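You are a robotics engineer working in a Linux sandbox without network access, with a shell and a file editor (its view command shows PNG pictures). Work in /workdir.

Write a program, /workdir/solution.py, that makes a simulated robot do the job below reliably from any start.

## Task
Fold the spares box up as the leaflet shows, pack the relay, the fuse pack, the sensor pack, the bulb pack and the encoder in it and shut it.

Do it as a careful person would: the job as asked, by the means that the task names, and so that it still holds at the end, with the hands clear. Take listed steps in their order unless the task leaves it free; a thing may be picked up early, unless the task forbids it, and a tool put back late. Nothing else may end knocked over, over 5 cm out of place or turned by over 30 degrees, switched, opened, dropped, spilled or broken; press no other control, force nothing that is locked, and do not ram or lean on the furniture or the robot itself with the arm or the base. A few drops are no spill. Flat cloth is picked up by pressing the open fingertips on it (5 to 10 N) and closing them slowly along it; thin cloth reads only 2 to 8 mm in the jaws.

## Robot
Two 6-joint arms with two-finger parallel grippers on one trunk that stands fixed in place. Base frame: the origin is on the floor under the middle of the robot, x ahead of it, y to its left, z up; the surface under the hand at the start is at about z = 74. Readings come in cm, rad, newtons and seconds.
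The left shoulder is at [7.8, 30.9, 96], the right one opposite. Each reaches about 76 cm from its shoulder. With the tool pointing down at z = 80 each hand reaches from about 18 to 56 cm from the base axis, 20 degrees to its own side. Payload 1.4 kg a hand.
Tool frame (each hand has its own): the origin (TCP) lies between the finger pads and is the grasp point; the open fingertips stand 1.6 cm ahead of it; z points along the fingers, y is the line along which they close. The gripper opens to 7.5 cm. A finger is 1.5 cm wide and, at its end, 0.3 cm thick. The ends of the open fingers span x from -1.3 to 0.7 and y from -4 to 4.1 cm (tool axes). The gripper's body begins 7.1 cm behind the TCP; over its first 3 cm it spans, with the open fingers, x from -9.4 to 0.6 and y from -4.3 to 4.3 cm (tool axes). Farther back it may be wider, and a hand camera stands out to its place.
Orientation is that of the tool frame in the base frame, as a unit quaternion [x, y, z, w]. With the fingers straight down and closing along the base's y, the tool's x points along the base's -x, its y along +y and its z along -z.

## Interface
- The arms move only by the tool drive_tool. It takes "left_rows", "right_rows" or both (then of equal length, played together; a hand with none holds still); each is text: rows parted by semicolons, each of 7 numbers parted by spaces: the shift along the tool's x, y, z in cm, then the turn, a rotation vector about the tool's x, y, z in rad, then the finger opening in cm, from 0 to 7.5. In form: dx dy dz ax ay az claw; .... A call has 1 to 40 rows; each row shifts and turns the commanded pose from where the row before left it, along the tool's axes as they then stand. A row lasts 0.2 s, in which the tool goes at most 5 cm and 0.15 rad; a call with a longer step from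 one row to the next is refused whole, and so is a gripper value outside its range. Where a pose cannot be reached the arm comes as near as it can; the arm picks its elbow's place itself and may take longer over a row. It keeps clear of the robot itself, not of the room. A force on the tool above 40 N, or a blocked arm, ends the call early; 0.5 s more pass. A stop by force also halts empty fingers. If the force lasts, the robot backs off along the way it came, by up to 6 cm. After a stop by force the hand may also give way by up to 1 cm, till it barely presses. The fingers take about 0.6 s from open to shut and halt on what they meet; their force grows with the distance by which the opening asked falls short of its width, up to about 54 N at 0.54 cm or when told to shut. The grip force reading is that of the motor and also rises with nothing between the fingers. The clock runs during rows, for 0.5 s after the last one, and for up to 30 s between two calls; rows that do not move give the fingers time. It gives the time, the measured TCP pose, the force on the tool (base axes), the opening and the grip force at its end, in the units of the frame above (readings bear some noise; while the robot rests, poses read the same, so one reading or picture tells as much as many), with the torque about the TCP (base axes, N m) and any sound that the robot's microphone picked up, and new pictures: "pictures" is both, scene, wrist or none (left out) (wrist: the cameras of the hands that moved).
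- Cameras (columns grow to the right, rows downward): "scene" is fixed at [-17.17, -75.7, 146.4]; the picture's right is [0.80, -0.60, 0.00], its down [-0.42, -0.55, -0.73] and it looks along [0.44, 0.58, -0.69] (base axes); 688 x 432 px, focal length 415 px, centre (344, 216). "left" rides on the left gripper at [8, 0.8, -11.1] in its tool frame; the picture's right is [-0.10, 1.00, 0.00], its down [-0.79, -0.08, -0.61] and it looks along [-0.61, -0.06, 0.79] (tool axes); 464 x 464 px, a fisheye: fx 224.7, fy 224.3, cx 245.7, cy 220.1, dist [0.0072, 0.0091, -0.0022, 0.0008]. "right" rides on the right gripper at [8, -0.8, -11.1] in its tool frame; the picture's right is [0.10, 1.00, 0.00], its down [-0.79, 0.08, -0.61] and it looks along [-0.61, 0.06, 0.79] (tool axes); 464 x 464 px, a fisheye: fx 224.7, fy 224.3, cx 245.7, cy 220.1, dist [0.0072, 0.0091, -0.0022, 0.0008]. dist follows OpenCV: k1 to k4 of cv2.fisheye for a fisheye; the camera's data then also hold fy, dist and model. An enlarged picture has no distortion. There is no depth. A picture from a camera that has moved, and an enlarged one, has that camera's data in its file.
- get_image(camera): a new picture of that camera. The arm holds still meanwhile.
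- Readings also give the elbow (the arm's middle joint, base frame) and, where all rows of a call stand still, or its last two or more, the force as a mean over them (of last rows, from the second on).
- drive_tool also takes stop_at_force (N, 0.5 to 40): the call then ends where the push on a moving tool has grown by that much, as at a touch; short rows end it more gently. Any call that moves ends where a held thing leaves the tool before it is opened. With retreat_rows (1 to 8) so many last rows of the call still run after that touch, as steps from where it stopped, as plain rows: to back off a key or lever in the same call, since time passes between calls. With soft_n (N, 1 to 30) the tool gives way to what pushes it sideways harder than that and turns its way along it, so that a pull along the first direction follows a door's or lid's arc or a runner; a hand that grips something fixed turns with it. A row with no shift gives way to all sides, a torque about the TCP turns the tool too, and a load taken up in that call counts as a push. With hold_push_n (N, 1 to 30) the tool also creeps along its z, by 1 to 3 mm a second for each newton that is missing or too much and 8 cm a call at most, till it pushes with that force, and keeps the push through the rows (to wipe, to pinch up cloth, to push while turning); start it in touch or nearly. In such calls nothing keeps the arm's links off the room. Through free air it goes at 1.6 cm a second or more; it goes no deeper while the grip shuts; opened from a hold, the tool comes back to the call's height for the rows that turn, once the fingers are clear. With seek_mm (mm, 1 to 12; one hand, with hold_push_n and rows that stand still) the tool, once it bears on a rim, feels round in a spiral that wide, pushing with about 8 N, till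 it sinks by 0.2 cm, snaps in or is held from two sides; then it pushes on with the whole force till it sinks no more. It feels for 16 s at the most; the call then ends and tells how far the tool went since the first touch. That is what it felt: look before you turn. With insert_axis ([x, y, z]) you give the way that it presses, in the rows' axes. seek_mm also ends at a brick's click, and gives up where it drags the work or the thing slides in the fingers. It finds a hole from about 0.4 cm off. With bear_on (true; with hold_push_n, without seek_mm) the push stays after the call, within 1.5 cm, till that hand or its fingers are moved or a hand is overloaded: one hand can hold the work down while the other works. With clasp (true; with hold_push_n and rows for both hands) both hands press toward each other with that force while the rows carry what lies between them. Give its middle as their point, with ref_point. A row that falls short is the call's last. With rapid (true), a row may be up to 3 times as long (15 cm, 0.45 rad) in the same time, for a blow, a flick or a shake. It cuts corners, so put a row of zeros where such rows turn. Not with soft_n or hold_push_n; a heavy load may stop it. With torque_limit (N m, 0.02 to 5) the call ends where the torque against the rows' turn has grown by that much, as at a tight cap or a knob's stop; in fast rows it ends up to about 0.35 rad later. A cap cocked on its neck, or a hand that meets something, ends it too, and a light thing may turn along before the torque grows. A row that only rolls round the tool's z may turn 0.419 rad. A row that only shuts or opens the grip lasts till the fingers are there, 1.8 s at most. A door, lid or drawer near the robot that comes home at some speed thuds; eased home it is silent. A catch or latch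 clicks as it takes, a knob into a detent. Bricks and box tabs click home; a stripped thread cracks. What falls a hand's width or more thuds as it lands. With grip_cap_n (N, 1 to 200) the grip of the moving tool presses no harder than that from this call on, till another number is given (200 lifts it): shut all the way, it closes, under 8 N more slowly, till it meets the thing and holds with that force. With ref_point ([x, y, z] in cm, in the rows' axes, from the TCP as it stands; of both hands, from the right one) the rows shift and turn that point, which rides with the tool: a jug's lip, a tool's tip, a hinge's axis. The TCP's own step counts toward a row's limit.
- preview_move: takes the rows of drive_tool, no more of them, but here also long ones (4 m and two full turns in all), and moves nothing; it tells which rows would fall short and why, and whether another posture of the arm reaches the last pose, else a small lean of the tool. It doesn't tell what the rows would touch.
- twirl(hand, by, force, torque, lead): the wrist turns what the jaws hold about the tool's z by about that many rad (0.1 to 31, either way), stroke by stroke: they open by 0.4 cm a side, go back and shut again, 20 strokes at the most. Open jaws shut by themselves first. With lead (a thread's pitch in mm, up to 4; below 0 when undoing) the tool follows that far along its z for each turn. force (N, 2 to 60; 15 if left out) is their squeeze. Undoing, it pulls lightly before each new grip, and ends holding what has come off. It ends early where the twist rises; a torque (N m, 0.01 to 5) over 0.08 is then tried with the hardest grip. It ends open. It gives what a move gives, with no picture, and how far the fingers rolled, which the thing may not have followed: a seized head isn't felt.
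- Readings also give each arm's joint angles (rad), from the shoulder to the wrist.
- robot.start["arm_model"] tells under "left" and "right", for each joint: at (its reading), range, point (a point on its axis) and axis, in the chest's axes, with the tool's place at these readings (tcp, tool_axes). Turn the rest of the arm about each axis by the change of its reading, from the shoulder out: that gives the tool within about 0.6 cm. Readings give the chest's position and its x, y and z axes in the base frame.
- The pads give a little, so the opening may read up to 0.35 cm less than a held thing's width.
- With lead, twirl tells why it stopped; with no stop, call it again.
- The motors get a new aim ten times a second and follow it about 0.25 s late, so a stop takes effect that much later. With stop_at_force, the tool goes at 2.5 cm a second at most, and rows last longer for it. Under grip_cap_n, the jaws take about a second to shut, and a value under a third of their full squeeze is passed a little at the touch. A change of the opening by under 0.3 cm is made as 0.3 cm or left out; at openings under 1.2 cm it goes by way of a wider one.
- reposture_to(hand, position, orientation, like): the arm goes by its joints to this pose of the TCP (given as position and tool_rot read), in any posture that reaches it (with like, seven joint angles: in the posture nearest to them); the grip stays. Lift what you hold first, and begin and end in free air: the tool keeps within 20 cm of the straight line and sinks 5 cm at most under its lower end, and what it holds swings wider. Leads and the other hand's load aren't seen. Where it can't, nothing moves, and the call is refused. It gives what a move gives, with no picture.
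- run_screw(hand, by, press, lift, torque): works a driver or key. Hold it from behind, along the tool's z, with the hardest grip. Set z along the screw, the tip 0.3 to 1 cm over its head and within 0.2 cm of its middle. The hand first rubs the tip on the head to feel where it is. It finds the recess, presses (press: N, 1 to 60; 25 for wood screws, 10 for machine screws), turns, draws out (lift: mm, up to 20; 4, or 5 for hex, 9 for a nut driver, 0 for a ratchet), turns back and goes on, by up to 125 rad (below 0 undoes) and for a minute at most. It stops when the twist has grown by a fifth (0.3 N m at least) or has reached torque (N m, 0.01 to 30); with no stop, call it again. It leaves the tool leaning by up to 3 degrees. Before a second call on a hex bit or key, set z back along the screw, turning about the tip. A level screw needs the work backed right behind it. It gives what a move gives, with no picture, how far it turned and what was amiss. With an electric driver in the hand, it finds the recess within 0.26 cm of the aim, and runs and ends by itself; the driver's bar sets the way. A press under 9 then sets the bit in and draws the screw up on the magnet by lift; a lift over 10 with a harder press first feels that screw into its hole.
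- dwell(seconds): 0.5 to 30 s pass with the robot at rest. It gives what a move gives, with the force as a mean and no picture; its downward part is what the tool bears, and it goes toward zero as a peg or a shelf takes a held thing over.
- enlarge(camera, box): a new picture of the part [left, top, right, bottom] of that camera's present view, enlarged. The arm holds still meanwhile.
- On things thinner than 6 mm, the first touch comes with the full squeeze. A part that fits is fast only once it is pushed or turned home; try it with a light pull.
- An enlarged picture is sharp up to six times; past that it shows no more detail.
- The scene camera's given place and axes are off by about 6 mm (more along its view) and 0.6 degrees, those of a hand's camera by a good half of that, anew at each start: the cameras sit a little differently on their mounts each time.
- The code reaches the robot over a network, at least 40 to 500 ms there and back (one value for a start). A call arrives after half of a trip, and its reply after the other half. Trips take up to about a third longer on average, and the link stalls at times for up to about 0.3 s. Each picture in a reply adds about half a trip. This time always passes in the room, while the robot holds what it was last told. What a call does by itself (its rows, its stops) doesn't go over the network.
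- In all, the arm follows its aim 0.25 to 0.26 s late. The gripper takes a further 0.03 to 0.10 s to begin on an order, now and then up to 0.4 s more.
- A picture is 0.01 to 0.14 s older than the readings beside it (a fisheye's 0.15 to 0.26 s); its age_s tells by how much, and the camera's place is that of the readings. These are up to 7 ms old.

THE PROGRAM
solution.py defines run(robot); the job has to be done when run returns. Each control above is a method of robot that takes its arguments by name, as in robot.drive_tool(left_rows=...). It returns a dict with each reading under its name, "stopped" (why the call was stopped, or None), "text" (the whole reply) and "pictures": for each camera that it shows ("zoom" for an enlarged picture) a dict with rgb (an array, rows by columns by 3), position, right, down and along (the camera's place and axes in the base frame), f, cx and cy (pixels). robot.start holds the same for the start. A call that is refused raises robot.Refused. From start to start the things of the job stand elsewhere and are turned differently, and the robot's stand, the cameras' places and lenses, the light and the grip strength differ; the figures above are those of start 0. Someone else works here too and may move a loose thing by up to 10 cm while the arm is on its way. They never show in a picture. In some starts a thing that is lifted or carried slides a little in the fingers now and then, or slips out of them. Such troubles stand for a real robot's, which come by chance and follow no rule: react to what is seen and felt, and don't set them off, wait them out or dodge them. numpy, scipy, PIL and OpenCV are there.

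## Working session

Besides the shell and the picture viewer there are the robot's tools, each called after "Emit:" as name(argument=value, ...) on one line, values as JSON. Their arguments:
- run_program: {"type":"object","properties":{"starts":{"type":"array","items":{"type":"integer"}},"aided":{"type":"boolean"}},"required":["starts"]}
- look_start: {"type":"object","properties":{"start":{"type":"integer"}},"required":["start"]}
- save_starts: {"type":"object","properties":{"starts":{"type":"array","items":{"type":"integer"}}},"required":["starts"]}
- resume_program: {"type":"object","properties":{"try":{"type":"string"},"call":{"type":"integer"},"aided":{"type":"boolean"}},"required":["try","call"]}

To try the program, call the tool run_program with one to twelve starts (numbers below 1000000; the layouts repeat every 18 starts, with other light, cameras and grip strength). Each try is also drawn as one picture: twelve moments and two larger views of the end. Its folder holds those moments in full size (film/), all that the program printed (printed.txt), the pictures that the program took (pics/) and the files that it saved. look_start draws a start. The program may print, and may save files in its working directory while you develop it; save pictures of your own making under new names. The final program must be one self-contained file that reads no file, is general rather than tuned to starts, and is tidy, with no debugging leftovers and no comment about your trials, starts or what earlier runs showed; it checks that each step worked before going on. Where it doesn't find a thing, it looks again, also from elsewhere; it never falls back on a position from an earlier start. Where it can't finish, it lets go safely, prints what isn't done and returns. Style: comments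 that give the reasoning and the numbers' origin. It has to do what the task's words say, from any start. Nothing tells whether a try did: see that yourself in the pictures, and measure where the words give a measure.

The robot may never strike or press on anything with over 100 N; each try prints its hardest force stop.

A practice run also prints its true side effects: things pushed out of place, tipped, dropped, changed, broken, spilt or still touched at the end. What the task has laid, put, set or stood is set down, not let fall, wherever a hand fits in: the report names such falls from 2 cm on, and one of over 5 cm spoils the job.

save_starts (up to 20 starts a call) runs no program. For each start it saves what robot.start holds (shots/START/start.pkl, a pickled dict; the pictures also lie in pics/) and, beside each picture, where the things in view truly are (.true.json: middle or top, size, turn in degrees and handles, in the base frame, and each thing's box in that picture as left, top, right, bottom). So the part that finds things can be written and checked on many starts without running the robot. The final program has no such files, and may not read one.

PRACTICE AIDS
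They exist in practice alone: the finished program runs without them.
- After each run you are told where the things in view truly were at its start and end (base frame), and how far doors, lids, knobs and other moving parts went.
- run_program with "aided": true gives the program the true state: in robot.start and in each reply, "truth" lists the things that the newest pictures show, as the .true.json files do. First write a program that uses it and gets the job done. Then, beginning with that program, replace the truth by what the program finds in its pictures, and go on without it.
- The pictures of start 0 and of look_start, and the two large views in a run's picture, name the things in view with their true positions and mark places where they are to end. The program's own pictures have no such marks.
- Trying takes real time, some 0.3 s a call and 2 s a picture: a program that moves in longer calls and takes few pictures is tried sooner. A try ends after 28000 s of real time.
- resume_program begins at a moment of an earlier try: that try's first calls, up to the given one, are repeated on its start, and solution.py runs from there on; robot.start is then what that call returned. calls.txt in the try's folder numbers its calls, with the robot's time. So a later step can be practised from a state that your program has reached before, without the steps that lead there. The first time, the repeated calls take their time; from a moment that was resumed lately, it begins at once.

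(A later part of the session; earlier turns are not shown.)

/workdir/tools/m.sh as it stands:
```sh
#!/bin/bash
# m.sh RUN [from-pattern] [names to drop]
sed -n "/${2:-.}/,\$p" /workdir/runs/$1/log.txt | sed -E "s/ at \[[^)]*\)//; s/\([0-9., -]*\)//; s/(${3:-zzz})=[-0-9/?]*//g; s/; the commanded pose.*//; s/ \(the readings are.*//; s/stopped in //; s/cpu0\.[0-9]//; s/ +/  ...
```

View /workdir/runs/044_start17/film.png

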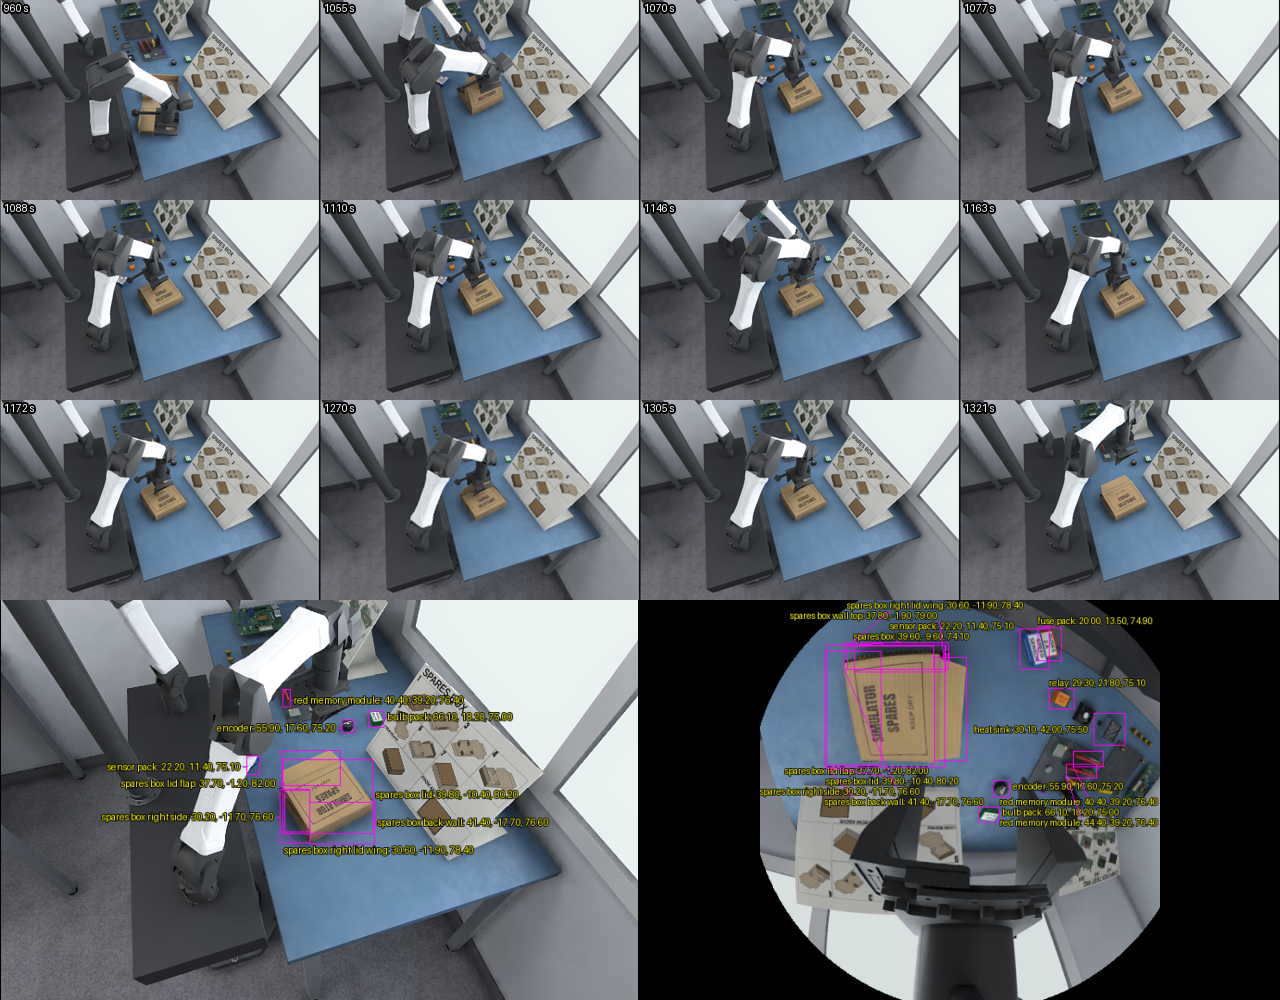

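```bash
cd /workdir; for s in 0 1 2 6; do echo "=========== $s"; tools/m.sh 045_start$s . | grep -v "^ goal" | cut -c1-190; done
```

```text
=========== 0
CK 36 survey 93s
Fold right side right -5 1 15 42 inset 2.08
 look[39 105s] r ok d [ 0.05 -0.35 0.02] 0.2 
 look[49 131s] r ok d [ 0.15 -0.05 -0.01] -0.0 Rside=3/0 
Fold right side right -5 1 15 42 inset 2.08
 look[59 159s] r ok d [-0.07 0.01 0.03] -0.4 Rside=27/26 
Fold right side right -5 1 15 42 inset 2.59
 look[71 183s] r ok d [-0.06 0.08 -0.02] -0.2 Rside=48/47 
Fold right side right -2.5 1 15 42 inset 3.63
 [77] STOP row 18 (right hand): the held thing left the tool
 look[80 201s] r ok d [-0.05 -0.34 -0.02] -2.9 Rside=114/71 
Fold right side right -2.5 1 0 42 inset 5.32
 look[90 230s] r ok d [0.33 0.54 0.01] 0.0 Rside=100/71 Rfe=1/0 
Fold right side right -5 1 0 42 inset 5.33
 look[98 258s] r ok d [-0.04 -0.06 -0. ] 0.0 Rside=99/71 Rfe=2/0 Rbe=1/0 
Fold left side right 0 -1 0 42 inset 2.08
 look[100 262s] r ok d [-2.28 0.29 0.07] 0.2 Rside=71/71 Rfe=2/0? Rbe=1/0? 
 [106] STOP row 1 (right hand): the force on the tool passed its limit at 40 N
 look[111 284s] r ok d [0.75 0.44 0. ] -0.5 Rside=70/71? Rfe=1/0? Rbe=1/0? Lside=25/26 
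Fold left side right 0 -1 0 42 inset 2.59
 look[124 309s] r ok d [ 0.16 0.07 -0.06] -0.0 Rside=70/71 Rfe=1/0? Rbe=1/0? Lside=47/47 
Fold left side right -2.5 -1 0 42 inset 3.64
 [130] STOP row 19 (right hand): the held thing left the tool
 look[133 327s] r ok d [0.15 0.95 0. ] 2.3 front=2/0 Rside=70/70 Rbe=1/0? Lside=97/71 
Fold left side right -5 -1 0 42 inset 5.31
 look[144 357s] r ok d [-0.13 0.1 -0.02] 0.1 front=3/0 Rside=70/70 Rbe=1/0? Lside=105/74 cpu1.5
Fold left side right -5 -1 0 42 inset 5.53
 look[153 385s] r ok d [ 0.01 0.15 -0. ] 0.2 front=3/0 Rside=70/70 Rbe=1/0? Lside=106/74 
Fold left side right -5 -1 0 42 inset 5.57
 look[161 412s] r ok d [-0. 0.03 -0. ] 0.2 front=3/0 top=1/-0 Rside=69/70 Rbe=1/0? Lside=106/74 cpu1.5
CK 161 sides 412s
Poke left back ear right cost 0.5 holder [-4. -4. 0.15] 1.6
 [168] STOP row 20 (left hand): the arm was blocked (hand on something outside)
 [169] STOP row 18 (left hand): the arm was blocked (hand on something outside)
 [170] STOP row 15 (left hand): the arm was blocked (hand on something outside)
ke, name, hand=HANDS, facing=range, share=[1, .66, .33, 0]),
 ~~~~~~~~~^^^^^^^^^^^^^^^^^^^^^^^^^^^^^^^^^^^^^^^^^^^^^^^^^^^^^^^^^^^^^^^^^^^^^^^^^^^^^^^^^^^^^^^^^^^^^^^^^^^
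 lambda: self.pins(corner / 3, [(x, y, .15) for x in for y in (-4, 0, 4)]))
 ^^^^^^^^^^^^^^^^^^^^^^^^^^^^^^^^^^^^^^^^^^^^^^^^^^^^^^^^^^^^^^^^^^^^^^^^^^^^^^^^^^^^^
 File "solution.py", line 1247, in both
 self.bear(holder.hand, self.box.base @ raised(holder.poses[1], -.2), holder.point, holder.force, 2.5 * high * self.box.base[:3, 1])
 ~~~~~~~~~^^^^^^^^^^^^^^^^^^^^^^^^^^^^^^^^^^^^^^^^^^^^^^^^^^^^^^^^^^^^^^^^^^^^^^^^^^^^^^^^^^^^^^^^^^^^^^^^^^^^^^^^^^^^^^^^^^^^^^^^^^
 File "solution.py", line 1204, in bear
 raise Failed("the %s hand can't bear on the card" % h)
<run_path>.Failed: the left hand can't bear on the card

=========== 1
CK 36 survey 88s
Fold right side right 0 -1 0 35 inset 2.08
 look[39 100s] r ok d [ 0.09 -0.03 -0.01] -0.1 
 look[49 124s] r ok d [-0.1 0.16 0. ] -0.3 Rside=21/21 
Fold right side right -2.5 -1 0 35 inset 2.39
 look[60 146s] r ok d [-0.3 0.05 0.01] -0.3 Rside=35/34 
Fold right side right -5 -1 0 35 inset 2.93
 look[70 176s] r ok d [-0. -0.04 -0.02] 0.1 Rside=80/80 
Fold right side right -5 -1 0 35 inset 5.60
 look[80 205s] r ok d [-0.19 0.01 0.02] -0.3 Rside=83/83 
Fold left side right -5 1 0 42 inset 2.08
 look[82 210s] r ok d [-0.02 -0.37 -0.14] 0.2 Rside=85/83 
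 look[93 238s] r ok d [0.36 0.09 0.07] 0.9 Rside=86/83 Lside=8/7 
Fold left side right -5 1 0 42 inset 2.12
 [99] STOP row 15 (right hand): the arm was blocked
 look[102 261s] r ok d [0.82 0.08 0.05] 1.7 front=-1/0 Rside=86/83 Lside=29/27 
Fold left side right -5 1 0 42 inset 2.61
 look[113 293s] r ok d [ 0.28 0.03 -0.01] 0.5 Rside=86/83 Lside=81/80 Lfe=-1/-1 Lbe=1/-1 
Fold left side right -2.5 1 0 42 inset 5.60
 [119] STOP row 21 (right hand): the held thing left the tool
 look[122 311s] r ok d [1.11 0.2 0.02] 1.6 Rside=86/83 Lside=83/82 Lfe=-1/-1 Lbe=1/-1 
Fold left side right -2.5 1 0 42 inset 5.60
 [129] STOP row 21 (right hand): the held thing left the tool
 look[132 331s] r ok d [ 1.88 -0.27 0.01] 2.9 front=-1/0 Rside=86/82 Rbe=-1/-1? Lside=83/82 Lfe=-3/-3 Lbe=1/-3 
CK 132 sides 331s
draw left side right -3 1 0 [ 35.34 -23.33] -139
 look[142 355s] r ok d [-0.06 0.45 -0.03] -0.3 front=-1/0 Rside=86/82 Rbe=-1/-1? Lside=84/83 Lfe=-3/-3 Lbe=0/-3 
Poke left back ear right cost 0.2 holder [-4. 0. 0.15] 1.4
 [149] STOP row 22 (left hand): the arm was blocked
 [150] STOP row 19 (left hand): the arm was blocked
 [151] STOP row 15 (left hand): the arm was blocked
ke, name, hand=HANDS, facing=range, share=[1, .66, .33, 0]),
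 ~~~~~~~~~^^^^^^^^^^^^^^^^^^^^^^^^^^^^^^^^^^^^^^^^^^^^^^^^^^^^^^^^^^^^^^^^^^^^^^^^^^^^^^^^^^^^^^^^^^^^^^^^^^^
 lambda: self.pins(corner / 3, [(x, y, .15) for x in for y in (-4, 0, 4)]))
 ^^^^^^^^^^^^^^^^^^^^^^^^^^^^^^^^^^^^^^^^^^^^^^^^^^^^^^^^^^^^^^^^^^^^^^^^^^^^^^^^^^^^^
 File "solution.py", line 1247, in both
 self.bear(holder.hand, self.box.base @ raised(holder.poses[1], -.2), holder.point, holder.force, 2.5 * high * self.box.base[:3, 1])
 ~~~~~~~~~^^^^^^^^^^^^^^^^^^^^^^^^^^^^^^^^^^^^^^^^^^^^^^^^^^^^^^^^^^^^^^^^^^^^^^^^^^^^^^^^^^^^^^^^^^^^^^^^^^^^^^^^^^^^^^^^^^^^^^^^^^
 File "solution.py", line 1204, in bear
 raise Failed("the %s hand can't bear on the card" % h)
<run_path>.Failed: the left hand can't bear on the card

=========== 2
CK 36 survey 90s
Fold right side left -5 -1 30 42 inset 2.08
 look[39 103s] l ok d [0.1 0.08 0.07] -0.2 
 look[49 130s] l ok d [-0.1 0.08 -0.04] -0.4 Rside=30/29 cpu1.6
Fold right side left -5 -1 30 42 inset 2.68
 look[59 163s] l ok d [-0.12 0.1 0. ] -0.0 Rside=81/81 Lside=1/-0 cpu1.0
Fold right side left -5 -1 30 35 inset 5.60
 look[69 194s] l ok d [ 0.17 -0.03 -0.03] -0.1 Rside=84/83 
draw right side right 3 -1 0 [46.4 -3.8] -141
 look[72 204s] r ok d [ 0.34 -0.36 -0.03] 0.9 Rside=85/83 
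 look[79 215s] r ok d [ 0.23 -0.05 0.01] 0.6 Rside=85/83 
Fold left side left -5 1 -15 42 inset 2.08
 look[82 223s] l ok d [-0.47 0.63 0.08] -0.9 Rside=85/83 Lbe=1/0 
 look[93 252s] l ok d [-0.41 -0.06 0.03] 0.3 Rside=83/83 Lside=11/10 Lbe=1/0 
Fold left side left -5 1 -15 42 inset 2.15
 look[105 282s] l ok d [ 0.5 -0.01 -0.02] 1.1 Rside=82/83 Lside=31/31 Lbe=1/0 
Fold left side left -5 1 -15 42 inset 2.76
 look[115 313s] l ok d [ 0.16 -0.17 -0.05] 0.3 Rside=82/83 Lside=77/77 Lbe=1/0 
Fold left side left -5 1 -15 42 inset 5.60
 look[125 342s] l ok d [ 0.2 -0.38 -0.05] 0.4 Rside=82/83 Lside=84/83 Lbe=1/-0 
CK 125 sides 342s
Traceback (most recent call last):
 File "solution.py", line 1596, in run
 if job.box[name]<78: job.poke(name)
 ~~~~~~~~^^^^^^
 File "solution.py", line 1344, in poke
 way, holder = self.both(lambda: combinations(Poke, name, hand=HANDS, facing=range, share=[1, .66, .33, 0]),
 ~~~~~~~~~^^^^^^^^^^^^^^^^^^^^^^^^^^^^^^^^^^^^^^^^^^^^^^^^^^^^^^^^^^^^^^^^^^^^^^^^^^^^^^^^^^^^^^^^^^^^^^^^^^^
 File "solution.py", line 1234, in both
 raise Failed("no way to get both hands to the " + ways[0].name)
<run_path>.Failed: no way to get both hands to the left back ear

=========== 6
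CK 36 survey 89s
Fold right side right 5 1 0 35 inset 2.08
 look[39 101s] r ok d [ 0.07 -0.17 -0. ] 0.2 
 look[50 125s] r ok d [0.2 0.11 0.03] 0.0 Rside=14/14 cpu1.5
Fold right side right 5 1 0 35 inset 2.23
 look[61 144s] r ok d [-0.23 -0.16 0. ] -0.0 Rside=29/29 Lfe=1/-0? 
Fold right side right 5 1 0 35 inset 2.68
 look[71 172s] r ok d [-0.06 -0.04 -0.02] -0.1 Rside=77/77 Lfe=1/-0? 
Fold right side right 5 1 0 28 inset 5.60
 look[81 198s] r ok d [-2. 0.39 -0.02] 0.2 front=1/0 Rside=77/77 Lfe=1/-0? 
Fold right side right 5 1 0 28 inset 5.60
 look[91 225s] r ok d [0.01 0.09 0.01] -0.0 front=1/0 Rside=82/81 Lfe=1/-0? 
Fold right side right 5 1 0 28 inset 5.60
 look[101 252s] r ok d [-0.23 -0.16 0.01] -0.2 front=1/0 Rside=83/83 Rfe=-1/-1 Rbe=-1/-1 Lfe=1/-0? 
draw right side right 3 1 0 [39.37 -9.8 ] -176
 look[111 265s] r ok d [ 0.05 -0.15 -0.02] -0.1 Rside=83/83 Rfe=-1/-1 Rbe=-1/-1 Lfe=1/-0? 
Fold left side right 5 -1 0 42 inset 2.08
 look[113 268s] r ok d [-0.19 0.33 0.01] -0.1 Rside=83/83? Rfe=-1/-1? Rbe=-1/-1? Lfe=1/0 
 [120] STOP row 15 (right hand): the arm was blocked
 look[123 289s] r ok d [0.02 0.04 0.03] 0.0 front=1/0 Rside=83/83 Rfe=-1/-1? Rbe=-0/-1? Lside=22/21 
Fold left side right 5 -1 0 42 inset 2.40
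 look[136 312s] r ok d [ 0.44 -0.03 0. ] -0.1 Rside=82/82? Rfe=-1/-1? Rbe=-0/-1? Lside=34/33 
Fold left side right 5 -1 0 42 inset 2.87
Traceback (most recent call last):
 File "solution.py", line 1591, in run
 for name in ('right side','left side'): job.fold(name,82,149)
 ~~~~~~~~^^^^^^^^^^^^^
 File "solution.py", line 1339, in fold
 self.fold_once(way, last)
 ~~~~~~~~~~~~~~^^^^^^^^^^^
 File "solution.py", line 1290, in fold_once
 self.approach(way, OPEN)
 ~~~~~~~~~~~~~^^^^^^^^^^^
 File "solution.py", line 1194, in approach
 hands.travel(h, goal, claw, grip_cap_n=200)
 ~~~~~~~~~~~~^^^^^^^^^^^^^^^^^^^^^^^^^^^^^^^
 File "solution.py", line 724, in travel
 raise Failed("the %s hand did not get to its place %s" % (h, np.degrees(self.joints(h) - self.aim[h])))
<run_path>.Failed: the right hand did not get to its place [ 2.82 -17.42 4.28 -10.68 -6.85 0.25]
```

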